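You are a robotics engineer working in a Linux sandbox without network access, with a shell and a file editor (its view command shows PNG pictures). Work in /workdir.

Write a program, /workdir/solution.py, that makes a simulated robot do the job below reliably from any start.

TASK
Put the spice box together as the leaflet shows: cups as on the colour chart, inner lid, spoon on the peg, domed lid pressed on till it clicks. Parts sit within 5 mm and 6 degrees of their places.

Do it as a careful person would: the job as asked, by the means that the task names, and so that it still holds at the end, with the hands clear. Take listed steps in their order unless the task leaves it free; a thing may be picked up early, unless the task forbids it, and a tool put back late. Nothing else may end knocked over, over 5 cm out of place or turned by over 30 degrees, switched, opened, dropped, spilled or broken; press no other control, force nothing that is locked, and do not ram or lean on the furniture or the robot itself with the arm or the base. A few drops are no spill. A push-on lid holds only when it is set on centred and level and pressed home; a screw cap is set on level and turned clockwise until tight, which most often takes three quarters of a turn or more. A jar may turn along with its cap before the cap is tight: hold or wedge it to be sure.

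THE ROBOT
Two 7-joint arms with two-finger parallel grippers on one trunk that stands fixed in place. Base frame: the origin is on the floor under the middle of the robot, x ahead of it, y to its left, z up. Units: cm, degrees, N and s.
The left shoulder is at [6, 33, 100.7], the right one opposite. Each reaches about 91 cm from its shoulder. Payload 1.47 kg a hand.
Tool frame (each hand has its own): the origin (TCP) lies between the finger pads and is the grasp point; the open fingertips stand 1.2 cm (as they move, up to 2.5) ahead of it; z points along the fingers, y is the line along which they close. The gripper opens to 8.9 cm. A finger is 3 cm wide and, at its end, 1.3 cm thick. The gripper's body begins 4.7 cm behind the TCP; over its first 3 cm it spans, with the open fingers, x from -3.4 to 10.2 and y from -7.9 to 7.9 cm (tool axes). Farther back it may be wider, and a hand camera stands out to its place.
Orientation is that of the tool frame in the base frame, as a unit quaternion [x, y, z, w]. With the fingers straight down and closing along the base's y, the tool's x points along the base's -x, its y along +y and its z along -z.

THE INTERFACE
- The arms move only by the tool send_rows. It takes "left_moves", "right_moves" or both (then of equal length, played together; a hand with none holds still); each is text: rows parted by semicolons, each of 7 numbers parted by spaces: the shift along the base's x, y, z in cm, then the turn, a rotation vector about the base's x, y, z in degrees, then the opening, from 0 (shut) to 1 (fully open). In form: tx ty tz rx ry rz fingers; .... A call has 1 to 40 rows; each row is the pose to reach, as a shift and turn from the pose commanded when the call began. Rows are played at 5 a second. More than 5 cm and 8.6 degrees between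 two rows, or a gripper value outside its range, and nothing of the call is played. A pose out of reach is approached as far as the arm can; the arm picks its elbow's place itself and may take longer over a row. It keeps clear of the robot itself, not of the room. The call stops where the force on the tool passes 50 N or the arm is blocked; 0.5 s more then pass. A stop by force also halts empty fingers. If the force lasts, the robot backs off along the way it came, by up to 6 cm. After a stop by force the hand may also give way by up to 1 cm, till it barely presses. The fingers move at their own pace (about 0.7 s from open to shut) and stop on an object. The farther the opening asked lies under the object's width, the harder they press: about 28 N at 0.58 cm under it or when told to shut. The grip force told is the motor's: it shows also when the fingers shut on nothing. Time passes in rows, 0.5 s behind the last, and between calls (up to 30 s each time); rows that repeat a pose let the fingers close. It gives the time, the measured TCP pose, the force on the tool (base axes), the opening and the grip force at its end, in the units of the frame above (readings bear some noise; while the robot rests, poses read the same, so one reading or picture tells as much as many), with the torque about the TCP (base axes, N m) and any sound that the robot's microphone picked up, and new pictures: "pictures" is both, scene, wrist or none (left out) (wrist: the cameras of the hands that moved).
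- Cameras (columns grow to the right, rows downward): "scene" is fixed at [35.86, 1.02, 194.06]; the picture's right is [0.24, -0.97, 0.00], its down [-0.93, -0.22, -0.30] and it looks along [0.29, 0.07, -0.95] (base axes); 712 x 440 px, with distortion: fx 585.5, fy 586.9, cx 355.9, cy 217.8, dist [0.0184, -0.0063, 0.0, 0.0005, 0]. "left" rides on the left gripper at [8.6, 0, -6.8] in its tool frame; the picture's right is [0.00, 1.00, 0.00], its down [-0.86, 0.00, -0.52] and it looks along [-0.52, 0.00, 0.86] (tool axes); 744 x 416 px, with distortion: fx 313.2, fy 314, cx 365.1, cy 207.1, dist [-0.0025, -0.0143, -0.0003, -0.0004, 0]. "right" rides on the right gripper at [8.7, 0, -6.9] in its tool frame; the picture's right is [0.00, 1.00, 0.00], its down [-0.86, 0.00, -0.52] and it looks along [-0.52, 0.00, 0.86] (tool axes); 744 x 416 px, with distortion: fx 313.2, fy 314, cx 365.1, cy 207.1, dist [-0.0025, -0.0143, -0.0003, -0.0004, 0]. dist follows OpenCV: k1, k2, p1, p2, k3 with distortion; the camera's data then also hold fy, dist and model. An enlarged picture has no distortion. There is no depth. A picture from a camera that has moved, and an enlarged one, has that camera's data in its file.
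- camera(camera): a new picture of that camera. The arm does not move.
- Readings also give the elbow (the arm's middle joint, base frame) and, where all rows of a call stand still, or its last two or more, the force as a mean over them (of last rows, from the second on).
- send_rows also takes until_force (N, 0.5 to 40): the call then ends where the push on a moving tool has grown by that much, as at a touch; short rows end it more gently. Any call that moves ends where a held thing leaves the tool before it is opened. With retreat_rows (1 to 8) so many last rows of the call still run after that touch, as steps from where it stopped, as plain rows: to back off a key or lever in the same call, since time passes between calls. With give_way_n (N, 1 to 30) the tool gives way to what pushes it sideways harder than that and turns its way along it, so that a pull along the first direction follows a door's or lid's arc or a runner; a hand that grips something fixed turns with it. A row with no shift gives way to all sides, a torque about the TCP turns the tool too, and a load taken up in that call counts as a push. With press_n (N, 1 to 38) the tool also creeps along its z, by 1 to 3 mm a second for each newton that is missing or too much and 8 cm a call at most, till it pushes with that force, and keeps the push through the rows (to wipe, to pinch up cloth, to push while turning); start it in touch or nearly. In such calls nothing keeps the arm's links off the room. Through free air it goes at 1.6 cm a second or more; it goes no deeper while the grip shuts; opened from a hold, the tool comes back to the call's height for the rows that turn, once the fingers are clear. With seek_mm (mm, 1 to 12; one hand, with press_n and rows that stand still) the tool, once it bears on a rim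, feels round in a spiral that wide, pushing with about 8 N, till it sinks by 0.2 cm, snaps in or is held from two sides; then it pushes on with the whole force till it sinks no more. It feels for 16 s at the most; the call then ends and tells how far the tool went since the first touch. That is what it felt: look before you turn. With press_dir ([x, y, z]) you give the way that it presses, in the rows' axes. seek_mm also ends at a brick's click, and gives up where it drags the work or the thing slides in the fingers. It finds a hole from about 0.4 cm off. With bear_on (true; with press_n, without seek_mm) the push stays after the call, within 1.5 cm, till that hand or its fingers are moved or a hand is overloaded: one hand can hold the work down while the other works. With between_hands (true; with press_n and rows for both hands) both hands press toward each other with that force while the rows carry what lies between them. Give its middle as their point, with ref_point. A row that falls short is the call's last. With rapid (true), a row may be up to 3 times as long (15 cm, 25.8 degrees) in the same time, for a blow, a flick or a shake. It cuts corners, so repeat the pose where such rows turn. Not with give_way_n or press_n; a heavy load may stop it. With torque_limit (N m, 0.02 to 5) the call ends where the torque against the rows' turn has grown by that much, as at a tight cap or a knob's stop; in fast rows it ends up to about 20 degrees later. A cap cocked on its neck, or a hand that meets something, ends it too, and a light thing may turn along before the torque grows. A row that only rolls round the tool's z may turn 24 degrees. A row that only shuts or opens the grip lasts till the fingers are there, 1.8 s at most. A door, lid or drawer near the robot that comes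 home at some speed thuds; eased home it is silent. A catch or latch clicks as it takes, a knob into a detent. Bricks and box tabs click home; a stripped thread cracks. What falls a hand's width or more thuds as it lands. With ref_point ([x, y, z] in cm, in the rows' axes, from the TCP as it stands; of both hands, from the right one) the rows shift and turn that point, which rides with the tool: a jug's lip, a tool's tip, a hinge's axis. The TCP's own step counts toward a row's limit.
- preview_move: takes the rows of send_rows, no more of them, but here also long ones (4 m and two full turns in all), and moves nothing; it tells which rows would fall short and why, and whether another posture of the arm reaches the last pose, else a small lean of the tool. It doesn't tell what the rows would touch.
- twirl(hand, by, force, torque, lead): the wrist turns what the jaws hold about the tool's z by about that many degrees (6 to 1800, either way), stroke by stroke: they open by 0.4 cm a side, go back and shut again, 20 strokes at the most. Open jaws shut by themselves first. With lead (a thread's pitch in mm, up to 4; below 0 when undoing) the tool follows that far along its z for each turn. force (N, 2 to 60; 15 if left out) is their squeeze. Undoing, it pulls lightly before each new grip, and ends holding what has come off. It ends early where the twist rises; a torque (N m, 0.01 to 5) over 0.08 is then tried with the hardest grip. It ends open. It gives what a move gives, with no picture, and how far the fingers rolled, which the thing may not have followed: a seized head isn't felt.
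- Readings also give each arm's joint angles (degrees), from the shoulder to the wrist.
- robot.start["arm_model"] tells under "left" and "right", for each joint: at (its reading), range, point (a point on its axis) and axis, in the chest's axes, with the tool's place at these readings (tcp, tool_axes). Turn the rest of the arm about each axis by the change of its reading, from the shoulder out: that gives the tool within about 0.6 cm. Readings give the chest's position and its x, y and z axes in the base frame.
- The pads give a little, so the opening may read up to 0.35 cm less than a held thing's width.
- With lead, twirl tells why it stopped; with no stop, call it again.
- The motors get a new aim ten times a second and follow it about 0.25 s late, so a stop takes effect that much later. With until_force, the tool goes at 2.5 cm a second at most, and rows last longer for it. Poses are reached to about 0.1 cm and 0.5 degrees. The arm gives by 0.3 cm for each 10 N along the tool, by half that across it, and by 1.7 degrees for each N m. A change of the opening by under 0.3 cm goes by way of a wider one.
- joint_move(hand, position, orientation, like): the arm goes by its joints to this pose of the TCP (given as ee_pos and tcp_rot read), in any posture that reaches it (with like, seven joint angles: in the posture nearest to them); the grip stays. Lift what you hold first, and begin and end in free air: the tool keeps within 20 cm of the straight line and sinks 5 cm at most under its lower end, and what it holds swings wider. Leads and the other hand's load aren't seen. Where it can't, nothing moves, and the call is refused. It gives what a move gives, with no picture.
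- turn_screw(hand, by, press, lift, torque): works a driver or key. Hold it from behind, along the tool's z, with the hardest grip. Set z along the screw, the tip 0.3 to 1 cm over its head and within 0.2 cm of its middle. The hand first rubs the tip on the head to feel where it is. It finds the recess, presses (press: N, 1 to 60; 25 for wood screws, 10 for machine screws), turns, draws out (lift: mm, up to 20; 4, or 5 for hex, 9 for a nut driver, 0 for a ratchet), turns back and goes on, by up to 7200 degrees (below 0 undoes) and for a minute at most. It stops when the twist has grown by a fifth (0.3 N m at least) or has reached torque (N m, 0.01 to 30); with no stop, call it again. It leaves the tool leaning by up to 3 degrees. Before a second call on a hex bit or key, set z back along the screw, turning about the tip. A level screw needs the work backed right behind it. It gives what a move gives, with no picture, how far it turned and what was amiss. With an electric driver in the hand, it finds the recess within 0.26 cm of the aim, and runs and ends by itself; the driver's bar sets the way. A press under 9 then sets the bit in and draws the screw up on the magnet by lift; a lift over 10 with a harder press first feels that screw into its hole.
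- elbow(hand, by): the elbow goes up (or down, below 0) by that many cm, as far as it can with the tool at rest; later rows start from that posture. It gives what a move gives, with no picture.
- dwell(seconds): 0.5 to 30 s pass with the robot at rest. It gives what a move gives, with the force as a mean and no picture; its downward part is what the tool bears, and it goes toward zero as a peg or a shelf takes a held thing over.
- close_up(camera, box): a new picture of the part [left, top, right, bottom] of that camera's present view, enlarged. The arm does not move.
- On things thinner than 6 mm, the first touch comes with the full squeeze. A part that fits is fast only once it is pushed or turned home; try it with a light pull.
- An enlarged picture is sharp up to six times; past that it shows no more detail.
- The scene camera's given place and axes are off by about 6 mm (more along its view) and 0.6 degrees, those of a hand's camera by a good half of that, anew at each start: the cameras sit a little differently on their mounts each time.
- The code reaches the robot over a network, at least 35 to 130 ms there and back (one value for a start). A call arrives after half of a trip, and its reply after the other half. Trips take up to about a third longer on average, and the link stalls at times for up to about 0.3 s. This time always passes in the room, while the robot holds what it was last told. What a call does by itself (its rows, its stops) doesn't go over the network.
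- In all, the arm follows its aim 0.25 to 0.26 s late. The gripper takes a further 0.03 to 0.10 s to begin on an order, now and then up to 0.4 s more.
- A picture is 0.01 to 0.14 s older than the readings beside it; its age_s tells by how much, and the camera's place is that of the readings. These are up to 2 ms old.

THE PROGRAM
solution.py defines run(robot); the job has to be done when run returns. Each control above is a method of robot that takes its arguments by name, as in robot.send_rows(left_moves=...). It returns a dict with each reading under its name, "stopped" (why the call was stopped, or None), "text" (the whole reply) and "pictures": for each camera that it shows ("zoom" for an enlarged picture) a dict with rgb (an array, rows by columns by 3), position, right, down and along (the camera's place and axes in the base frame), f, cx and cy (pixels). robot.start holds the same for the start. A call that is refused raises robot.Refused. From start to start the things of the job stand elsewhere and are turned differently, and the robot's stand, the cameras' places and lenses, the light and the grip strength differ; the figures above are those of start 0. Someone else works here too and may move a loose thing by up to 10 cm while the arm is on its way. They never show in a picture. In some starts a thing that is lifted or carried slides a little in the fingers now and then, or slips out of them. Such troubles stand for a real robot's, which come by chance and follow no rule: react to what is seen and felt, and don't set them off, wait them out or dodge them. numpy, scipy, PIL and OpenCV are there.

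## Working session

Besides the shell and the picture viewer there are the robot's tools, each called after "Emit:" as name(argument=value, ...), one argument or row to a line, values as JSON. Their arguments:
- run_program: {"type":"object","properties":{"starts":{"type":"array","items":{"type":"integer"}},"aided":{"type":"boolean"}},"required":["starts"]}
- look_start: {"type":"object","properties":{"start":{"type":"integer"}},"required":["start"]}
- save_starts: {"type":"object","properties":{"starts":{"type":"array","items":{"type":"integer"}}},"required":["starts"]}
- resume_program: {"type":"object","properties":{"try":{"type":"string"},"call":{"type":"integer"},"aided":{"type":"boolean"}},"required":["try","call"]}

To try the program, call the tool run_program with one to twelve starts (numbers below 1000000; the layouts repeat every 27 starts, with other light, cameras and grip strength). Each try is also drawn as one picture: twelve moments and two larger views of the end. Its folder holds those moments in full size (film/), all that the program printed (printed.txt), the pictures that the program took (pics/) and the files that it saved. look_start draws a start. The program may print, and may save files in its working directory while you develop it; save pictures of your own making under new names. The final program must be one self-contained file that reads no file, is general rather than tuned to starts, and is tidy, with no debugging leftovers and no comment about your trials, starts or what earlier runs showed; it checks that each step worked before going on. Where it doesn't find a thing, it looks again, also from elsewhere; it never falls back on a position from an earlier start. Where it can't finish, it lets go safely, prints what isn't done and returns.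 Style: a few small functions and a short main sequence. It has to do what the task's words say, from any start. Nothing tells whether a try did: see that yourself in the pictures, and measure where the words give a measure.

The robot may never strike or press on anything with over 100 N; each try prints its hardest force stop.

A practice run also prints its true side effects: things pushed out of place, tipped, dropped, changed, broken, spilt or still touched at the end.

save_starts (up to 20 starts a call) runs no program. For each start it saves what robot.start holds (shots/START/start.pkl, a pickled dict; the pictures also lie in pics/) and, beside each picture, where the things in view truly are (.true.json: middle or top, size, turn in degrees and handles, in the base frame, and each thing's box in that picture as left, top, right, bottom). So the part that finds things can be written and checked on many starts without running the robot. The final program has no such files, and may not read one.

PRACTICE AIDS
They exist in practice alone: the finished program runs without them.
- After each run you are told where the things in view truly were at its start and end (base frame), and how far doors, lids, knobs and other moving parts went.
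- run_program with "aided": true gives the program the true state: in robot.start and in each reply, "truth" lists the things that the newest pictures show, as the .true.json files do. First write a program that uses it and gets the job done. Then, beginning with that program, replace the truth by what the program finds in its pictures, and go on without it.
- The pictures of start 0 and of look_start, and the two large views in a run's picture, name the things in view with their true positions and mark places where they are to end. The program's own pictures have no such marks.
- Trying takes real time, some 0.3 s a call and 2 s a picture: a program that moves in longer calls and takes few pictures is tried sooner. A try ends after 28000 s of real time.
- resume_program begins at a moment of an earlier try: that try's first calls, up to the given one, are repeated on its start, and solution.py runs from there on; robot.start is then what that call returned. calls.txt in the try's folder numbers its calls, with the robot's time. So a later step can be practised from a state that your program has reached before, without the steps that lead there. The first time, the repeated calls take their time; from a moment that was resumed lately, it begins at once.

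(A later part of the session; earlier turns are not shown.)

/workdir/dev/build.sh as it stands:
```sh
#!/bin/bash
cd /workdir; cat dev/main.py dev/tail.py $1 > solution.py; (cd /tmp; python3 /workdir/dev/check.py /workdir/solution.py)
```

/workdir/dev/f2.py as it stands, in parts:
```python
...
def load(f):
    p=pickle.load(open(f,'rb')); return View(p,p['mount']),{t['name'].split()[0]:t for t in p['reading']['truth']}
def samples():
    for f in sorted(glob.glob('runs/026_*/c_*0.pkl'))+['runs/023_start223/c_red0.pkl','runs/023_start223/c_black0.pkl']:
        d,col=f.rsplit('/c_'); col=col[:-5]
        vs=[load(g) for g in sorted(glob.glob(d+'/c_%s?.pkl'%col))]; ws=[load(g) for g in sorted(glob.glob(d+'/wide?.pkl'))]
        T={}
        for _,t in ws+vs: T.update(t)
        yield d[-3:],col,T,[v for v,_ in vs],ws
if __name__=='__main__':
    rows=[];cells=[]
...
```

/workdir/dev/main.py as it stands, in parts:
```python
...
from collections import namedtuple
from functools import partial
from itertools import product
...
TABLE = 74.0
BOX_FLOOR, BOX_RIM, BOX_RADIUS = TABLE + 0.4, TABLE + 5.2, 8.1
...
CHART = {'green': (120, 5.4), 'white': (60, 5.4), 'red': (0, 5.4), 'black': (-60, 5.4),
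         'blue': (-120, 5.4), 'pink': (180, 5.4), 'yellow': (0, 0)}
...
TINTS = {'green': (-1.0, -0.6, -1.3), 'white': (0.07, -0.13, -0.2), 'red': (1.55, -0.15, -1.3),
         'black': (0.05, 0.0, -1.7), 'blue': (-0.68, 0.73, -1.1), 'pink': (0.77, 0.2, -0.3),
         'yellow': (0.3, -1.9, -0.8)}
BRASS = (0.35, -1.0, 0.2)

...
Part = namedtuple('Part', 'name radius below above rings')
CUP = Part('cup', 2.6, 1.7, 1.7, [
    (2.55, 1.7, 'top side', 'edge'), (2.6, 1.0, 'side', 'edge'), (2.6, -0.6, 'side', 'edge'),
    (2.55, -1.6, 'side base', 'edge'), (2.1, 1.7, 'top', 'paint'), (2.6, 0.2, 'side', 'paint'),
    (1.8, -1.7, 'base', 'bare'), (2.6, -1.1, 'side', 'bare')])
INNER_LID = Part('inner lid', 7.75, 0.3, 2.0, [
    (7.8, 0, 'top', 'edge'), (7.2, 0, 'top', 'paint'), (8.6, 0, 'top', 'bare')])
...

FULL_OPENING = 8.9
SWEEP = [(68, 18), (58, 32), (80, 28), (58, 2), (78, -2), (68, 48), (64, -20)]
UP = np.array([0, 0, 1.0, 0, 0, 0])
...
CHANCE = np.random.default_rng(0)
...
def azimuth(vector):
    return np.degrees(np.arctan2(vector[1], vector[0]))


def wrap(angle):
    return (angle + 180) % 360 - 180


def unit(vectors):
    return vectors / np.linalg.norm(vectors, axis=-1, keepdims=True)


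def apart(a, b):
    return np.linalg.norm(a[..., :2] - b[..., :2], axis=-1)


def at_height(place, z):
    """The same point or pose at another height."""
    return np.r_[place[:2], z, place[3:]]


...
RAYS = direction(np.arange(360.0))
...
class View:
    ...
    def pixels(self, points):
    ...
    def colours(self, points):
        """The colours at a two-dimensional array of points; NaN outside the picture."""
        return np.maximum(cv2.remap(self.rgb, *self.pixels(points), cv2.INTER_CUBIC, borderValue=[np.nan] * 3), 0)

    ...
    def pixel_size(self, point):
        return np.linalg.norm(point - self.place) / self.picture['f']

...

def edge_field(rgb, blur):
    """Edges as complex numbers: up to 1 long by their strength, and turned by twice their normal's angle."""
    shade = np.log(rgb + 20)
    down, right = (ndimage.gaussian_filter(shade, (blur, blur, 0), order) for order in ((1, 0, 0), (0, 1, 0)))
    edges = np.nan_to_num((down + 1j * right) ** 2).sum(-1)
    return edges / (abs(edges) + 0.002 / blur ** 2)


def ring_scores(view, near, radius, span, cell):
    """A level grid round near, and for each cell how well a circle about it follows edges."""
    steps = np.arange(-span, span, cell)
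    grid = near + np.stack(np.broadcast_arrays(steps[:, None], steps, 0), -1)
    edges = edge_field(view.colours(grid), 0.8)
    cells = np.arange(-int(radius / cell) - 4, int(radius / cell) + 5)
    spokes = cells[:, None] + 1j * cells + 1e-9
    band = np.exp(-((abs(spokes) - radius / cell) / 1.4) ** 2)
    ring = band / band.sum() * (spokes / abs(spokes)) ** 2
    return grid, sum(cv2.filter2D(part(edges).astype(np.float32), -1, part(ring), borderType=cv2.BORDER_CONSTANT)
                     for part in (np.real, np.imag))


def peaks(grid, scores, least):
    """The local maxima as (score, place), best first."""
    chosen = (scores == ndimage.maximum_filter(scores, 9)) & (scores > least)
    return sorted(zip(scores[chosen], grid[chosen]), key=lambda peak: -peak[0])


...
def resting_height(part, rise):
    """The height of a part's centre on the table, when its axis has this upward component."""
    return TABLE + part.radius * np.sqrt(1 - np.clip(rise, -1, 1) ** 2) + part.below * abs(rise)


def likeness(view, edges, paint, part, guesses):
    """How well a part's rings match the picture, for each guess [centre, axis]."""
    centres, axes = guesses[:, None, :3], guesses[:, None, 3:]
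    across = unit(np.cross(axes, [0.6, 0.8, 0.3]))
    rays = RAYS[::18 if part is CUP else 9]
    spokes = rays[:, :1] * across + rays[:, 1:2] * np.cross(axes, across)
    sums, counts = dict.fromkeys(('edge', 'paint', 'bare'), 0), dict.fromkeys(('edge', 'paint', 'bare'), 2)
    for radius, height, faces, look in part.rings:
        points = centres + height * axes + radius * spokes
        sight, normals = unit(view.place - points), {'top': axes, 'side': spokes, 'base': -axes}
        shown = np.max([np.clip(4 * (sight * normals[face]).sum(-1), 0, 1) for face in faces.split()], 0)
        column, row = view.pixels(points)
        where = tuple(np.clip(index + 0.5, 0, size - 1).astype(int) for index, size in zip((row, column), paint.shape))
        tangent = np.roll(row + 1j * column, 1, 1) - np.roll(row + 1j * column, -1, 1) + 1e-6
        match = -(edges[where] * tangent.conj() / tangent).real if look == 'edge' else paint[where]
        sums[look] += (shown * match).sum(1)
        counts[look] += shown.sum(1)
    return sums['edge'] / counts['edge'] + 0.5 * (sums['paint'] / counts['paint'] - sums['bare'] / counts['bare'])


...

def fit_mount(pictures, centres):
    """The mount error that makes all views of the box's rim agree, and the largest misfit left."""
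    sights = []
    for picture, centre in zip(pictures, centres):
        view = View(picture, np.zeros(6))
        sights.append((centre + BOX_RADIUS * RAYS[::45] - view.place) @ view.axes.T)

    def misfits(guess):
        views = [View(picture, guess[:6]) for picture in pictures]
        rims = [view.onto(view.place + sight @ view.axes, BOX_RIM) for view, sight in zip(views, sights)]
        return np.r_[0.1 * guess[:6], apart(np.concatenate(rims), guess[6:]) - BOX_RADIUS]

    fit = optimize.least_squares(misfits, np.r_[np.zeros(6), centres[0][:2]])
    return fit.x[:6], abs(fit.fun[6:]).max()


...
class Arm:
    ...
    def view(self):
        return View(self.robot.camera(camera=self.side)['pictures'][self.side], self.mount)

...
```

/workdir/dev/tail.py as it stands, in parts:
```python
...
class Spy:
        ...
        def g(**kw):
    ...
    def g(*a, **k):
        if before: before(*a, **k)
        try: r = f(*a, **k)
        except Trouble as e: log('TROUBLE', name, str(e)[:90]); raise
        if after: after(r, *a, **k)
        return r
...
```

View /workdir/pics/m1.png

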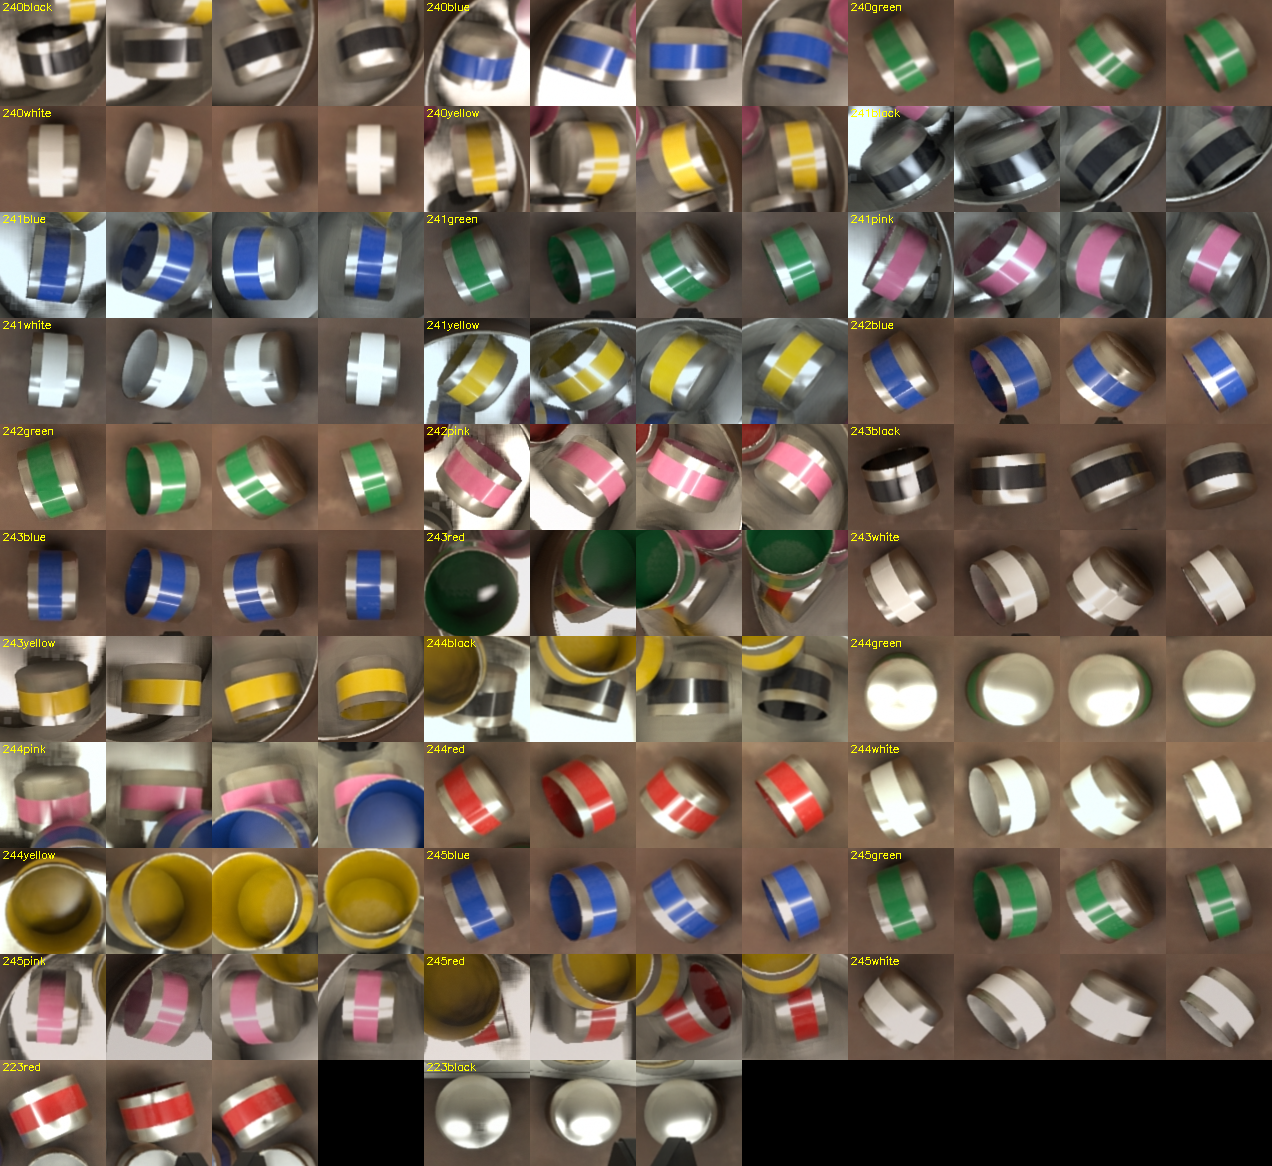

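```bash
cd /workdir && nproc && python3 - <<'E'
s=open('dev/main.py').read()
a=s.index('def likeness'); b=s.index('def fit_mount')
s=s[:a]+'''def evidence(view, tint, blur):
    """The picture's edges and its pixels of this tint, in shade or lit; nothing at the borders and fingers."""
    tints = view.tints(view.rgb)
    gaps = [np.linalg.norm((tints - sample) * [1, 1, 0.4], axis=-1) for sample in
            (tint, np.multiply(tint, [0.75, 0.75, 1]) + [0, 0, 1.1], np.median(tints, (0, 1)), STEEL)]
    paint = ndimage.gaussian_filter(1.0 * (np.min(gaps[:2], 0) < np.minimum(np.min(gaps[2:], 0), 0.6)), blur)
    valid = np.zeros(paint.shape)
    valid[1:256, 1:-1] = valid[1:-1, 300:440] = 1
    return {'edge': valid * edge_field(view.rgb, blur), 'paint': valid * paint, 'bare': valid * paint}


def likeness(view, fields, part, guesses):
    """How well a part's rings match the picture, for each guess [centre, axis]."""
    centres, axes = guesses[:, None, :3], guesses[:, None, 3:]
    across = unit(np.cross(axes, [0.6, 0.8, 0.3]))
    spokes = RAYS[::15, :1] * across + RAYS[::15, 1:2] * np.cross(axes, across)
    sight = unit(view.place - centres)
    facing = {'top': (sight * axes).sum(-1), 'side': (sight * spokes).sum(-1), 'base': -(sight * axes).sum(-1)}
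    score = 0
    for radius, height, faces, look, weight in part.rings:
        shown = np.clip(reduce(np.maximum, [facing[face] for face in faces.split()]), 0, 1)
        column, row = view.pixels(centres + height * axes + radius * spokes)
        match = ndimage.map_coordinates(fields[look], [row, column], order=0)
        if look == 'edge':
            tangent = np.roll(row + 1j * column, 1, 1) - np.roll(row + 1j * column, -1, 1) + 1e-6
            match, shown = -(match * tangent.conj() / tangent).real, np.minimum(4 * shown, 1)
        score += weight * (shown * (match - 0.3)).mean(1)
    return score


def fit_fallen(views, part, tint, near, span, box, cups):
    """The score and the [centre, axis] of the best match for a part that may lie any way."""
    count = int(3000 + 40 * span ** 2)
    guesses = np.c_[near[:3] + CHANCE.uniform(-1, 1, (count, 3)) * [span, span, 6], CHANCE.normal(size=(count, 3))]
    guesses[::2, 5] = CHANCE.choice([-30, 0, 0, 0, 30], len(guesses[::2]))
    for spread in np.geomspace(0.8, 0.05, 9):
        guesses[:, 3:] = unit(guesses[:, 3:])
        lowest = resting_height(part, guesses[:, 5])
        room = np.where(apart(guesses, box) < BOX_RADIUS + part.radius, BOX_RIM - TABLE, 0)
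        guesses[:, 2] = np.clip(guesses[:, 2], lowest, lowest + room)
        for cup in cups:
            guesses = guesses[np.linalg.norm(guesses[:, :3] - cup + [0, 0, CUP.above], axis=1) > 3]
        scores = np.mean([likeness(view, evidence(view, tint, 0.7 + 0.4 * spread / view.pixel_size(near[:3])),
                                   part, guesses) for view in views], 0)
        best = guesses[np.argsort(-scores)[:int(20 + 300 * spread)]]
        noise = CHANCE.normal(0, spread, (12 * len(best), 6)) / np.repeat([1, part.radius], 3)
        guesses = np.r_[best, best.repeat(12, 0) + noise]
    return scores.max(), best[0]


'''+s[b:]
s=s.replace("from functools import partial","from functools import partial, reduce")
s=s.replace("BRASS = (0.35, -1.0, 0.2)","BRASS, STEEL = (0.35, -1.0, 0.2), (0.1, -0.15, 0.1)")
a=s.index("CUP = Part("); b=s.index("INNER_LID = Part")
s=s[:a]+'''CUP = Part('cup', 2.6, 1.7, 1.7, [
    (2.55, 1.7, 'top side', 'edge', 1), (2.6, 1.0, 'side', 'edge', 1), (2.6, -0.6, 'side', 'edge', 1),
    (2.5, -1.3, 'base', 'edge', 1), (1.8, 1.7, 'top', 'paint', 1), (2.6, 0.2, 'side', 'paint', 3),
    (1.8, -1.7, 'base', 'paint', -0.5), (2.6, -1.1, 'side', 'paint', -1), (2.6, 1.4, 'side', 'paint', -1)])
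'''+s[b:]
s=s.replace(", 'bare': valid * paint}","}")
open('dev/main.py','w').write(s)
E
cat > dev/f3.py <<'E'
import sys; sys.path.insert(0,'dev')
from f2 import *
import main, multiprocessing as mp
S=list(samples()); WIDE='w' in sys.argv
def overlay(v,g,c,part=CUP,half=53):
    im=np.ascontiguousarray(v.rgb[:,:,::-1].astype(np.uint8)); a=g[3:]; u=unit(np.cross(a,[.6,.8,.3])); sp=RAYS[::6,:1]*u+RAYS[::6,1:2]*np.cross(a,u)
    for r,h,col in ((2.55,1.7,(255,0,255)),(2.4,-1.5,(255,255,0))):
        x,y=v.pixels(g[:3]+h*a+r*sp)
        for p in zip(x,y): cv2.circle(im,(int(p[0]+.5),int(p[1]+.5)),0,col,-1)
    x,y=v.pixels(c); return cv2.getRectSubPix(im,(2*half,2*half),(float(x),float(y)))
def job(i):
    run,col,T,vs,ws=S[i]; box=np.array(T['round']['centre']); t=T[col]; c=np.array(t['centre'])
    cups=[np.array(T[k]['centre'])+[0,0,1.7] for k in CHART if k in T and k!=col]
    t0=time.time(); s,g=fit_fallen(vs[:3],CUP,TINTS[col],c+[1,-1,0],4,box,cups)
    out='%s %-6s tilt %3d z %.1f %s | %.2f %s tilt %3d az %4d %.0fs'%(run,col,t['tilt'],c[2],'box' if apart(c,box)<9 else '   ',s,g[:3]-c,np.degrees(np.arccos(g[5])),azimuth(g[3:]),time.time()-t0)
    if WIDE:
        for (v,tt),(x,y) in zip(ws,SWEEP[:4]+SWEEP[5:6]):
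            s,h=fit_fallen([v],CUP,TINTS[col],np.array([x,y,78.]),22,box,cups); out+=' | %.2f %s%s'%(s,'ok ' if apart(h,c)<2 else 'BAD','*' if apart(c,np.array([x,y]))<18 else ' ')
    im=np.hstack([overlay(v,g,c) for v in vs[:3]]); cv2.putText(im,run+col,(2,10),0,0.35,(0,255,255),1)
    return out,im
if __name__=='__main__':
    cv2.setNumThreads(1)
    with mp.Pool(4) as p: R=p.map(job,range(len(S)))
    for o,_ in R: print(o)
    cells=[im for _,im in R]
    while len(cells)%4: cells.append(cells[0]*0)
    cv2.imwrite('pics/m1.png',np.vstack([np.hstack(cells[i:i+4]) for i in range(0,len(cells),4)]))
E
time OMP_NUM_THREADS=1 python3 dev/f3.py
```

```text
2
240 black  tilt  90 z 76.9 box | 1.25 [-0.03 -0.11 -0.03] tilt  90 az  -14 18s
240 blue   tilt  90 z 77.0 box | 1.14 [-0.07 -0.09 -0.08] tilt  89 az  151 14s
240 green  tilt  90 z 76.6     | 1.25 [-0.04 -0.12  0.  ] tilt  89 az  128 18s
240 white  tilt  90 z 76.6     | 1.11 [-0.16 -0.13  0.04] tilt  88 az  102 18s
240 yellow tilt  90 z 77.0 box | 0.96 [ 0.07 -0.1   0.  ] tilt  92 az -107 18s
241 black  tilt  90 z 76.9 box | 1.00 [ 0.22 -0.04  0.04] tilt  94 az -168 18s
241 blue   tilt  90 z 76.9 box | 1.35 [ 0.03 -0.09  0.11] tilt  89 az   61 20s
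241 green  tilt  90 z 76.6     | 1.36 [ 0.13 -0.17  0.03] tilt  90 az  119 14s
241 pink   tilt  90 z 77.0 box | 1.25 [ 0.12 -0.1   0.04] tilt  90 az   33 14s
241 white  tilt  90 z 76.6     | 0.92 [0.03 0.34 0.04] tilt  91 az  -80 14s
241 yellow tilt  90 z 77.0 box | 1.09 [0.45 0.16 0.05] tilt  92 az -149 14s
242 blue   tilt  90 z 76.6     | 1.33 [-0.04 -0.07  0.06] tilt  88 az  129 14s
242 green  tilt  90 z 76.6     | 1.49 [-0.02 -0.11  0.03] tilt  90 az  122 14s
242 pink   tilt  90 z 77.0 box | 1.10 [-0.12  0.17  0.09] tilt  97 az  -66 17s
243 black  tilt  90 z 76.6     | 1.41 [-0.11 -0.02  0.03] tilt  88 az    9 14s
243 blue   tilt  90 z 76.6     | 1.41 [-0.16 -0.01  0.05] tilt  88 az  101 17s
243 red    tilt  90 z 76.9 box | 0.26 [1.57 0.48 1.07] tilt 177 az  -21 16s
243 white  tilt  90 z 76.5     | 1.06 [-0.15 -0.01  0.15] tilt  88 az  127 14s
243 yellow tilt  90 z 77.0 box | 1.23 [-0.24 -0.04 -0.09] tilt  86 az  159 15s
244 black  tilt  90 z 76.9 box | 0.78 [-0.01  0.31  0.49] tilt  89 az  149 14s
244 green  tilt 180 z 75.7     | 1.32 [-0.13 -0.05  0.25] tilt 174 az -177 15s
244 pink   tilt  90 z 76.9 box | 0.80 [-0.08  0.03  0.15] tilt  90 az  159 14s
244 red    tilt  90 z 76.6     | 1.28 [-0.08  0.09  0.  ] tilt  89 az  131 17s
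244 white  tilt  90 z 76.5     | 1.08 [-0.13  0.04  0.11] tilt  89 az  129 13s
244 yellow tilt   6 z 81.1 box | 1.53 [-0.11  0.1  -0.05] tilt   3 az   -9 14s
245 blue   tilt  90 z 76.6     | 1.40 [-0.01 -0.23  0.03] tilt  89 az  128 17s
245 green  tilt  90 z 76.6     | 1.45 [-0.04 -0.14  0.03] tilt  89 az  115 13s
245 pink   tilt  90 z 77.0 box | 0.96 [ 0.05 -0.07 -0.08] tilt  88 az   63 17s
245 red    tilt  90 z 77.0 box | 0.31 [2.64 0.63 1.17] tilt 155 az   54 14s
245 white  tilt  90 z 76.6     | 1.26 [ 0.01 -0.14  0.  ] tilt  89 az  139 16s
223 red    tilt  90 z 76.6     | 1.40 [0.09 0.15 0.  ] tilt  89 az   25 13s
223 black  tilt 180 z 75.7     | 0.97 [0.15 0.1  0.21] tilt 175 az  -64 16s
real	2m12.318s
user	3m45.069s
sys	0m29.111s
```

View /workdir/pics/m1.png

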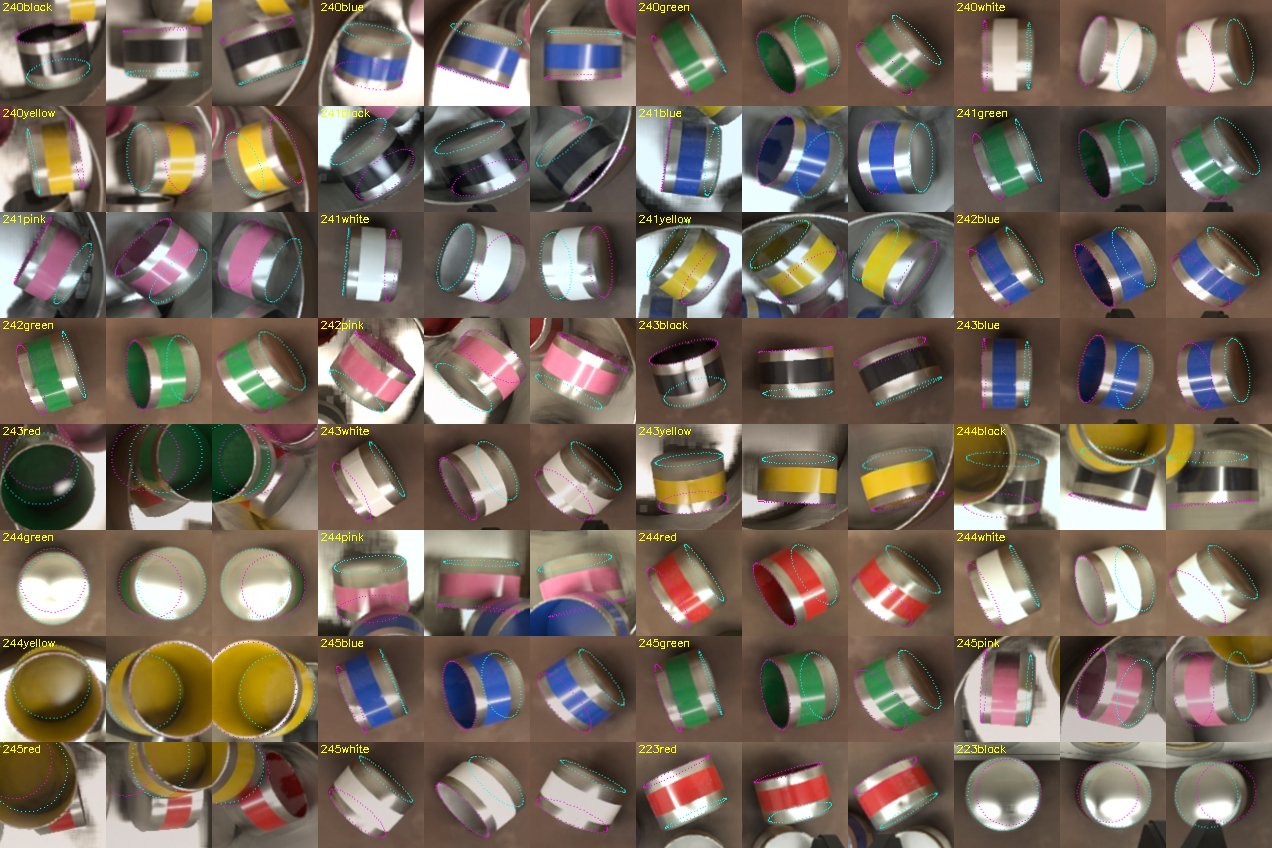

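```bash
cd /workdir && python3 - <<'E'
s=open('dev/main.py').read()
a=s.index('def fit_fallen'); b=s.index('def fit_mount')
s=s[:a]+'''def fit_fallen(views, part, tint, near, span, box, cups):
    """The score and the [centre, axis] of the best match for a part that may lie any way."""
    count = int(3000 + 40 * span ** 2)
    guesses = np.c_[near[:3] + CHANCE.uniform(-1, 1, (count, 3)) * [span, span, 6], CHANCE.normal(size=(count, 3))]
    guesses[::2, 5] = CHANCE.choice([-30, 0, 0, 0, 30], len(guesses[::2]))
    for blur, spreads in ((0.3, (0.8, 0.6, 0.45, 0.3)), (0.08, (0.2, 0.15, 0.1, 0.07, 0.05))):
        fields = [evidence(view, tint, 0.5 + blur / view.pixel_size(near[:3])) for view in views]
        for spread in spreads:
            guesses[:, 3:] = unit(guesses[:, 3:])
            lowest = resting_height(part, guesses[:, 5])
            room = np.where(apart(guesses, box) < BOX_RADIUS + part.radius, BOX_RIM - TABLE, 0)
            guesses[:, 2] = np.clip(guesses[:, 2], lowest, lowest + room)
            for cup in cups:
                guesses = guesses[np.linalg.norm(guesses[:, :3] - cup + [0, 0, CUP.above], axis=1) > 3]
            scores = np.mean([likeness(*pair, part, guesses) for pair in zip(views, fields)], 0)
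            best = guesses[np.argsort(-scores)[:int(20 + 300 * spread)]]
            reversed_best = np.c_[best[:, :3] + 0.4 * best[:, 3:], -best[:, 3:]]
            noise = CHANCE.normal(0, spread, (12 * len(best), 6)) / np.repeat([1, part.radius], 3)
            guesses = np.r_[best, reversed_best, best.repeat(12, 0) + noise]
    return scores.max(), best[0]


'''+s[b:]
open('dev/main.py','w').write(s)
E
sed -i 's/mp.Pool(4)/mp.Pool(2)/' dev/f3.py; time OMP_NUM_THREADS=1 python3 dev/f3.py w
```

```text
240 black  tilt  90 z 76.9 box | 1.25 [-0.09 -0.13  0.01] tilt  91 az  -13 6s | 0.94 BAD* | 1.38 BAD  | 1.44 BAD  | 1.64 BAD* | 1.38 BAD 
240 blue   tilt  90 z 77.0 box | 1.12 [-0.03 -0.13 -0.01] tilt  89 az  152 5s | 1.27 ok * | 1.54 ok   | 0.92 BAD  | 1.14 ok * | 0.55 BAD 
240 green  tilt  90 z 76.6     | 1.25 [-0.12 -0.12  0.05] tilt  88 az  127 3s | 0.93 BAD  | 0.57 BAD* | 0.90 BAD* | 0.74 BAD  | 0.66 ok *
240 white  tilt  90 z 76.6     | 1.05 [-0.14 -0.1   0.06] tilt  87 az  101 4s | 1.05 BAD  | 1.29 BAD* | 1.61 BAD  | 1.59 BAD  | 1.28 BAD*
240 yellow tilt  90 z 77.0 box | 0.95 [ 0.14 -0.04 -0.12] tilt  94 az -108 6s | 0.94 BAD* | 0.59 BAD  | 0.92 BAD  | 0.74 BAD* | 0.54 BAD 
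241 black  tilt  90 z 76.9 box | 0.98 [ 0.19 -0.04  0.15] tilt  93 az -170 5s | 1.21 BAD* | 1.16 BAD  | 1.38 BAD  | 1.75 BAD* | 1.20 BAD 
241 blue   tilt  90 z 76.9 box | 1.37 [ 0.12 -0.16  0.06] tilt  88 az   61 3s | 0.86 ok * | 1.55 ok   | 0.84 BAD  | 1.33 ok * | 0.57 BAD 
241 green  tilt  90 z 76.6     | 1.33 [ 0.15 -0.09  0.02] tilt  89 az  118 4s | 0.75 BAD  | 1.14 ok * | 0.83 BAD* | 0.84 BAD  | 1.75 ok *
241 pink   tilt  90 z 77.0 box | 1.22 [ 0.13 -0.08  0.04] tilt  90 az   34 3s | 0.72 BAD* | 0.56 BAD  | 0.87 BAD  | 0.86 BAD* | 0.58 BAD 
241 white  tilt  90 z 76.6     | 0.60 [ 0.33 -0.03 -0.19] tilt  17 az  122 3s | 1.20 BAD  | 1.31 ok * | 1.67 BAD  | 1.73 BAD  | 1.14 BAD*
241 yellow tilt  90 z 77.0 box | 1.10 [ 0.07 -0.02  0.05] tilt  89 az   30 3s | 0.81 ok * | 0.58 BAD  | 0.85 BAD  | 1.20 ok * | 0.58 BAD 
242 blue   tilt  90 z 76.6     | 1.28 [-0.03 -0.09  0.04] tilt  88 az  130 2s | 1.16 BAD  | 1.23 ok * | 0.86 BAD* | 1.16 BAD  | 1.82 ok *
242 green  tilt  90 z 76.6     | 1.42 [-0.05 -0.1   0.02] tilt  89 az  122 3s | 1.16 BAD  | 0.73 ok * | 0.87 BAD  | 1.15 BAD  | 0.81 BAD*
242 pink   tilt  90 z 77.0 box | 1.13 [ 0.02  0.06 -0.03] tilt  93 az  -66 3s | 1.16 BAD  | 0.85 BAD  | 0.87 BAD  | 1.10 BAD* | 0.82 BAD 
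243 black  tilt  90 z 76.6     | 1.39 [-0.17 -0.03  0.01] tilt  89 az    9 3s | 0.95 BAD* | 1.13 BAD* | 1.71 ok * | 1.35 BAD  | 1.37 BAD 
243 blue   tilt  90 z 76.6     | 1.39 [-0.17 -0.02  0.04] tilt  88 az  102 2s | 0.73 BAD  | 0.70 ok * | 0.93 BAD  | 1.38 BAD  | 1.30 ok *
243 red    tilt  90 z 76.9 box | 0.33 [2.43 1.96 1.63] tilt 116 az   51 3s | 1.36 ok * | 0.61 BAD  | 0.93 BAD  | 1.35 BAD* | 0.51 BAD 
243 white  tilt  90 z 76.5     | 1.00 [-0.17  0.03  0.14] tilt  88 az  126 4s | 1.16 BAD  | 1.12 BAD* | 1.65 BAD* | 1.53 BAD  | 1.24 BAD*
243 yellow tilt  90 z 77.0 box | 1.19 [-0.07 -0.03  0.08] tilt  92 az  159 4s | 0.72 BAD* | 0.62 BAD  | 0.93 BAD  | 1.35 BAD* | 0.56 BAD 
244 black  tilt  90 z 76.9 box | 0.83 [-0.09  0.21  0.1 ] tilt  89 az  148 2s | 1.36 BAD* | 1.37 BAD  | 1.39 BAD  | 1.56 BAD* | 1.46 BAD 
244 green  tilt 180 z 75.7     | 1.43 [-0.15  0.    0.23] tilt 174 az  173 3s | 1.35 BAD* | 1.35 ok * | 1.43 ok * | 1.42 BAD  | 0.67 ok *
244 pink   tilt  90 z 76.9 box | 0.86 [-0.08  0.04  0.19] tilt  89 az  159 5s | 1.38 BAD* | 0.65 BAD  | 0.93 BAD  | 1.43 BAD* | 0.56 BAD 
244 red    tilt  90 z 76.6     | 1.24 [-0.11  0.07  0.04] tilt  88 az  132 3s | 1.37 BAD  | 0.63 BAD* | 0.93 BAD* | 1.41 BAD  | 1.03 ok *
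244 white  tilt  90 z 76.5     | 1.02 [-0.02  0.1   0.11] tilt  89 az  128 2s | 1.36 BAD  | 1.36 BAD* | 1.52 BAD  | 1.44 BAD  | 1.25 BAD*
244 yellow tilt   6 z 81.1 box | 1.53 [-0.03  0.04 -0.08] tilt   2 az   70 6s | 1.77 ok * | 0.61 BAD  | 0.92 BAD  | 1.61 ok * | 0.58 BAD 
245 blue   tilt  90 z 76.6     | 1.42 [ 0.05 -0.14  0.05] tilt  88 az  129 6s | 1.35 BAD  | 1.14 ok * | 0.94 BAD  | 1.36 BAD  | 1.16 ok *
245 green  tilt  90 z 76.6     | 1.41 [-0.09 -0.16  0.03] tilt  88 az  115 5s | 1.33 BAD  | 0.84 BAD* | 0.94 BAD* | 1.37 BAD  | 1.69 ok *
245 pink   tilt  90 z 77.0 box | 0.95 [-0.03 -0.1  -0.08] tilt  90 az   63 5s | 1.35 BAD* | 1.29 ok   | 0.95 BAD  | 1.36 BAD* | 0.55 BAD 
245 red    tilt  90 z 77.0 box | 0.43 [2.71 0.71 1.06] tilt 154 az   60 5s | 1.35 BAD* | 0.85 BAD  | 0.93 BAD  | 1.35 BAD* | 0.56 BAD 
245 white  tilt  90 z 76.6     | 1.20 [ 0.   -0.14  0.01] tilt  89 az  139 5s | 1.38 BAD* | 1.36 BAD* | 1.52 BAD  | 1.54 BAD  | 1.21 BAD*
223 red    tilt  90 z 76.6     | 1.34 [0.11 0.07 0.01] tilt  90 az   24 5s | 1.53 ok * | 1.41 ok * | 0.93 BAD* | 0.39 BAD 
223 black  tilt 180 z 75.7     | 1.03 [0.14 0.08 0.2 ] tilt 175 az  -73 5s | 1.26 BAD  | 1.47 BAD  | 1.38 ok * | 1.10 BAD 
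real	4m21.636s
user	7m50.889s
sys	0m35.241s
```

```bash
cd /workdir && cat > dev/f4.py <<'E'
import sys; sys.path.insert(0,'dev')
from f3 import *
cells=[]
for i in (25,29,14,3,0,9):
    run,col,T,vs,ws=S[i]; box=np.array(T['round']['centre'])
    cups=[np.array(T[k]['centre'])+[0,0,1.7] for k in CHART if k in T and k!=col]
    for j in (0,2):
        v=ws[j][0]; x,y=SWEEP[j]; s,h=fit_fallen([v],CUP,TINTS[col],np.array([x,y,78.]),22,box,cups); print(run,col,j,s,h)
        f=evidence(v,TINTS[col],1.2); x,y=v.pixels(h[:3])
        cells.append(np.hstack([overlay(v,h,h[:3]),cv2.cvtColor(cv2.getRectSubPix((f['paint']*255).astype(np.uint8),(106,106),(float(x),float(y))),cv2.COLOR_GRAY2BGR),cv2.cvtColor(cv2.getRectSubPix((abs(f['edge'])*255).astype(np.uint8),(106,106),(float(x),float(y))),cv2.COLOR_GRAY2BGR)]))
v=S[25][4][0][0]; f=evidence(v,TINTS['white'],1.2)
top=np.vstack([np.hstack(cells[i:i+4]) for i in range(0,len(cells),4)])
bot=cv2.cvtColor(cv2.resize(np.hstack([(abs(f['edge'])*255).astype(np.uint8),(f['paint']*255).astype(np.uint8)]),(1272,356)),cv2.COLOR_GRAY2BGR)
cv2.imwrite('pics/m1.png',np.vstack([top,bot]))
E
python3 dev/f4.py
```

```text
245 blue 0 1.3497950184420024 [72.52 -1.93 77.2   0.32 -0.51 -0.8 ]
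245 blue 2 0.9511608342600286 [93.44 13.88 76.2  -0.13 -0.16 -0.98]
245 white 0 1.372997150365756 [62.95 -1.56 77.17  0.46  0.79 -0.4 ]
245 white 2 1.5148137684219753 [91.52 26.59 76.78  0.49  0.13  0.86]
243 black 0 0.7341706244985006 [47.47 14.66 77.1   0.55  0.68 -0.48]
243 black 2 1.7708027455672772 [63.98 29.56 76.69  0.99  0.14  0.05]
240 white 0 1.0453100089438367 [66.55 13.04 79.99 -0.15 -0.08  0.99]
240 white 2 1.6161558233280142 [93.31 18.09 76.8   0.49  0.17  0.85]
240 black 0 0.9560784093095023 [71.67  6.07 79.83  0.55 -0.09 -0.83]
240 black 2 1.4404317312850892 [74.58 10.09 77.07  0.93  0.18 -0.31]
241 white 0 1.1352733466012754 [72.39  1.52 80.32  0.41 -0.74  0.53]
241 white 2 1.647036504225777 [92.94 19.21 76.89  0.5   0.28  0.82]
```

View /workdir/pics/m1.png

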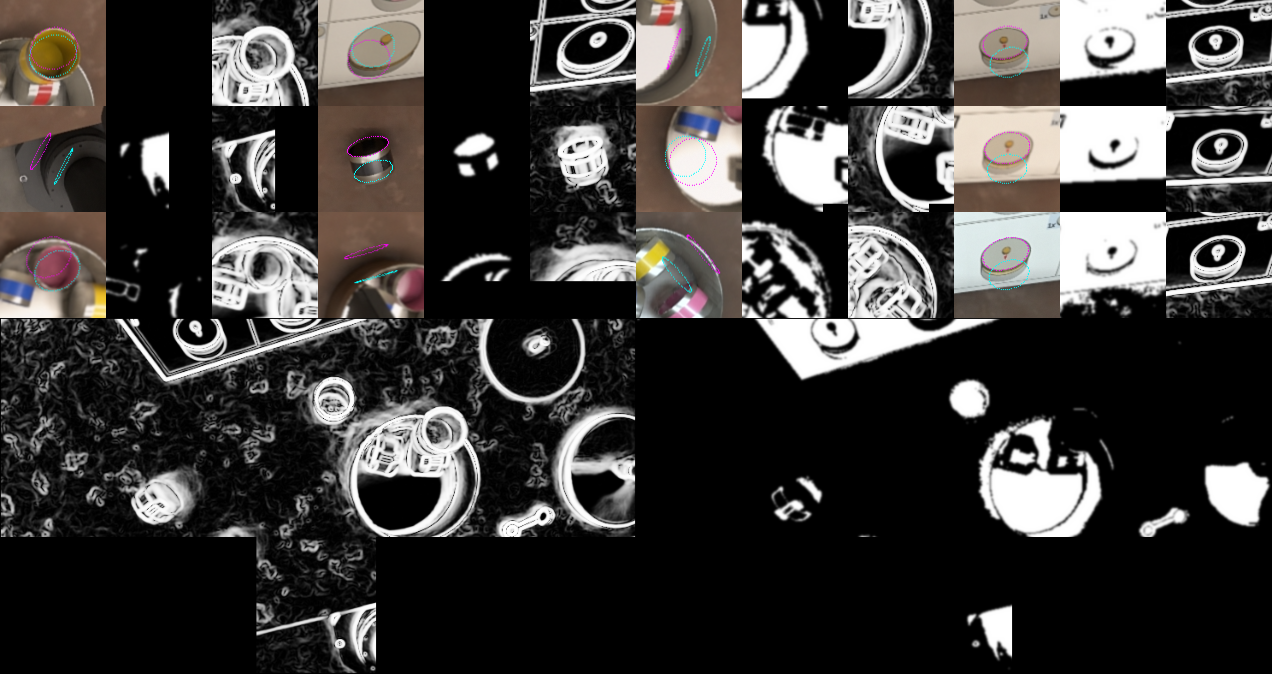

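```bash
cd /workdir && python3 - <<'E'
s=open('dev/main.py').read()
s=s.replace('''def edge_field(rgb, blur):''','''def edge_field(rgb, blur, faint=0.002):''').replace("abs(edges) + 0.002 / blur ** 2","abs(edges) + faint / blur ** 2")
s=s.replace("edge_field(view.rgb, blur), 'paint'","edge_field(view.rgb, blur, FAINT), 'paint'").replace("FULL_OPENING = 8.9","FULL_OPENING = 8.9\nFAINT = 0.02")
s=s.replace("count = int(3000 + 40 * span ** 2)","count = 400 * span ** 2")
open('dev/main.py','w').write(s)
E
cat > dev/f5.py <<'E'
import sys; sys.path.insert(0,'dev')
from f3 import *
def job2(a):
    i,faint=a; main.FAINT=faint
    run,col,T,vs,ws=S[i]; box=np.array(T['round']['centre']); t=T[col]; c=np.array(t['centre'])
    if run+col in ('243red','245red'): return None
    cups=[np.array(T[k]['centre'])+[0,0,1.7] for k in CHART if k in T and k!=col]
    s,g=fit_fallen(vs[:3],CUP,TINTS[col],c+[1,-1,0],4,box,cups)
    neg=0
    if apart(c,box)<9 and i%2==0:
        oc=['white','black','green','pink'][i//2%4]
        neg=fit_fallen(vs[:3],CUP,TINTS[oc],c,6,box,cups+[c+[0,0,1.7]])[0]
        if neg>0.6: print('  neg',run,col,oc,round(neg,2))
    return run+col,s,np.linalg.norm(g[:3]-c),abs(np.degrees(np.arccos(g[5]))-t['tilt']),azimuth(g[3:]),neg
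AZ={'240black':-14,'240blue':151,'240yellow':-107,'241black':-168,'241blue':61,'241pink':33,'241yellow':30,'242pink':-66,'243black':9,'243yellow':159,'244black':149,'244pink':159,'245pink':63,'223red':25}
if __name__=='__main__':
    cv2.setNumThreads(1)
    for faint in map(float,sys.argv[1:]):
        with mp.Pool(2) as p: R=[r for r in p.map(job2,[(i,faint) for i in range(len(S))]) if r]
        bad=[r for r in R if r[2]>0.6 or r[3]>12 or (r[0] not in('244green','244yellow','223black') and abs(wrap(r[4]-AZ.get(r[0],120)))>25)]
        print(faint,'scores',np.sort([r[1] for r in R])[[0,1,2,3,15]],'err',np.sort([r[2] for r in R])[[15,-3,-2,-1]],'neg',np.sort([r[5] for r in R])[-5:],'bad',[(r[0],round(r[1],2),round(r[2],1),int(r[3])) for r in bad],flush=True)
E
time OMP_NUM_THREADS=1 python3 dev/f5.py 0.002 0.01 0.03
```

```text
0.002 scores [0.6  0.82 0.85 0.94 1.2 ] err [0.16 0.29 0.34 0.38] neg [0.5  0.5  0.51 0.61 0.62] bad [('241white', np.float64(0.6), np.float64(0.3), 72)]
0.01 scores [0.42 0.63 0.72 0.75 1.08] err [0.16 0.25 0.28 0.46] neg [0.27 0.34 0.37 0.39 0.44] bad [('241white', np.float64(0.42), np.float64(0.5), 73)]
0.03 scores [0.26 0.46 0.57 0.6  0.89] err [0.16 0.32 0.35 0.45] neg [0.07 0.22 0.26 0.27 0.32] bad [('241white', np.float64(0.26), np.float64(0.4), 70)]
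real	3m9.889s
user	5m45.594s
sys	0m13.035s
```

```bash
cd /workdir && python3 - <<'E'
s=open('dev/main.py').read()
s=s.replace('''def edge_field(rgb, blur, faint=0.002):''','''def edge_field(rgb, blur):''').replace("abs(edges) + faint / blur ** 2","abs(edges) + 0.002 / blur ** 2")
s=s.replace("edge_field(view.rgb, blur, FAINT), 'paint'","edge_field(view.rgb, blur), 'paint'").replace("FULL_OPENING = 8.9\nFAINT = 0.02","FULL_OPENING = 8.9")
s=s.replace('''    gaps = [np.linalg.norm((tints - sample) * [1, 1, 0.4], axis=-1) for sample in
            (tint, np.multiply(tint, [0.75, 0.75, 1]) + [0, 0, 1.1], np.median(tints, (0, 1)), STEEL)]
''','''    lit, table = np.multiply(tint, [0.75, 0.75, 1]) + [0, 0, 1.1], np.median(tints, (0, 1))
    gaps = [tint_gap(tints, sample) for sample in (tint, lit, table, table - [0, 0, 0.35], STEEL)]
''')
s=s.replace('''def evidence(''','''def tint_gap(a, b):
    return np.linalg.norm((a - b) * [1, 1, 0.4], axis=-1)


def find_things(view, near):
    """The places where something of about a cup's size stands out from the table."""
    grid = level_grid(at_height(near, TABLE + 2.5), 25, 0.5)
    tints = view.tints(view.colours(grid))
    odd = 1.0 * (tint_gap(tints, np.nanmedian(tints, (0, 1))) > 0.15)
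    blobs = peaks(grid, ndimage.gaussian_filter(odd, 3) - ndimage.gaussian_filter(odd, 8), 0.22)
    return [place for _, place in blobs if view.pixels(place)[1] < FINGERTIP_ROW]


def evidence(''')
s=s.replace('''    steps = np.arange(-span, span, cell)
    grid = near + np.stack(np.broadcast_arrays(steps[:, None], steps, 0), -1)
    edges = edge_field(view.colours(grid), 0.8)''','''    grid = level_grid(near, span, cell)
    edges = edge_field(view.colours(grid), 0.8)''')
s=s.replace('''def ring_scores(''','''def level_grid(near, span, cell):
    steps = np.arange(-span, span, cell)
    return near + np.stack(np.broadcast_arrays(steps[:, None], steps, 0), -1)


def ring_scores(''')
s=s.replace("FULL_OPENING = 8.9","FULL_OPENING = 8.9\nFINGERTIP_ROW = 256").replace("valid[1:256, 1:-1]","valid[1:FINGERTIP_ROW, 1:-1]")
open('dev/main.py','w').write(s)
E
cat > dev/f6.py <<'E'
import sys; sys.path.insert(0,'dev')
from f2 import *
for d in sorted(glob.glob('runs/026_*'))+['runs/023_start223']:
    ws=[load(g) for g in sorted(glob.glob(d+'/wide?.pkl'))]; T={}
    for _,t in ws: T.update(t)
    sw=SWEEP[:4]+SWEEP[5:6] if len(ws)==5 else SWEEP[:3]+SWEEP[5:6]
    box=np.array(T['round']['centre']); hits={k:[] for k in CHART if k in T and apart(np.array(T[k]['centre']),box)>10}; junk=[]
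    for (v,_),(x,y) in zip(ws,sw):
        for p in find_things(v,np.array([x,y,74.])):
            k=min(hits,key=lambda k:apart(np.array(T[k]['centre']),p)); e=apart(np.array(T[k]['centre']),p)
            if e<3.5: hits[k].append(round(float(e),1))
            elif apart(p,box)>10.5 and 50<p[0]<94: junk.append(p[:2].round().astype(int).tolist())
    print(d[-3:],{k+str(T[k]['tilt']):v for k,v in hits.items()},'junk',junk)
E
python3 dev/f6.py; time OMP_NUM_THREADS=1 python3 dev/f5.py 0.002
```

```text
240 {'green90': [0.2, 0.2, 0.5], 'white90': [0.5], 'red0': [0.2, 0.2, 1.0]} junk [[78, -7], [92, 23], [94, 24], [93, 12], [73, -13], [74, -10], [60, -20], [60, -9], [92, 24], [85, 70], [65, 70]]
241 {'green90': [0.6, 0.4, 0.2], 'white90': [0.4], 'red0': [0.8, 0.6, 0.7]} junk [[92, 24], [92, 25], [93, 14], [74, -14], [60, -20], [68, 26], [92, 26], [84, 70]]
242 {'green90': [0.9], 'white0': [0.5, 0.7, 0.5], 'blue90': [0.1, 0.4, 0.1], 'yellow0': [0.4, 0.4, 0.9]} junk [[92, 20], [89, 34], [92, 36], [90, 34], [92, 22], [60, -23], [75, -14], [63, -10], [84, 70], [90, 34], [92, 23]]
243 {'white90': [0.7, 0.3, 0.3], 'black90': [0.7, 0.0], 'blue90': [0.8]} junk [[92, 28], [93, 29], [74, -13], [60, -23], [92, 30], [85, 70]]
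244 {'green180': [0.4], 'white90': [1.0], 'red90': [0.6, 0.1, 0.1]} junk [[92, 32], [92, 22], [93, 32], [93, 22], [60, -20], [92, 32], [92, 23], [84, 70]]
245 {'green90': [2.0, 0.3, 0.4], 'white90': [0.2], 'black0': [0.3, 1.9, 0.7, 0.2], 'blue90': [0.4]} junk [[92, 32], [92, 20], [91, 32], [92, 21], [92, 3], [58, -23], [92, 32], [84, 70], [92, 23], [66, 70], [75, 70]]
223 {'green0': [0.7], 'white0': [0.5, 1.1, 0.6], 'red90': [1.1], 'black180': [0.6, 0.1, 0.6], 'blue0': [2.1, 0.1, 0.8], 'pink0': [0.4, 0.4, 0.4], 'yellow0': [0.7, 1.3, 2.9]} junk [[85, 70], [68, 70]]
0.002 scores [0.79 0.83 0.92 0.97 1.21] err [0.16 0.24 0.26 0.32] neg [0.27 0.38 0.47 0.5  0.55] bad []
real	1m28.706s
user	2m41.967s
sys	0m6.743s
```

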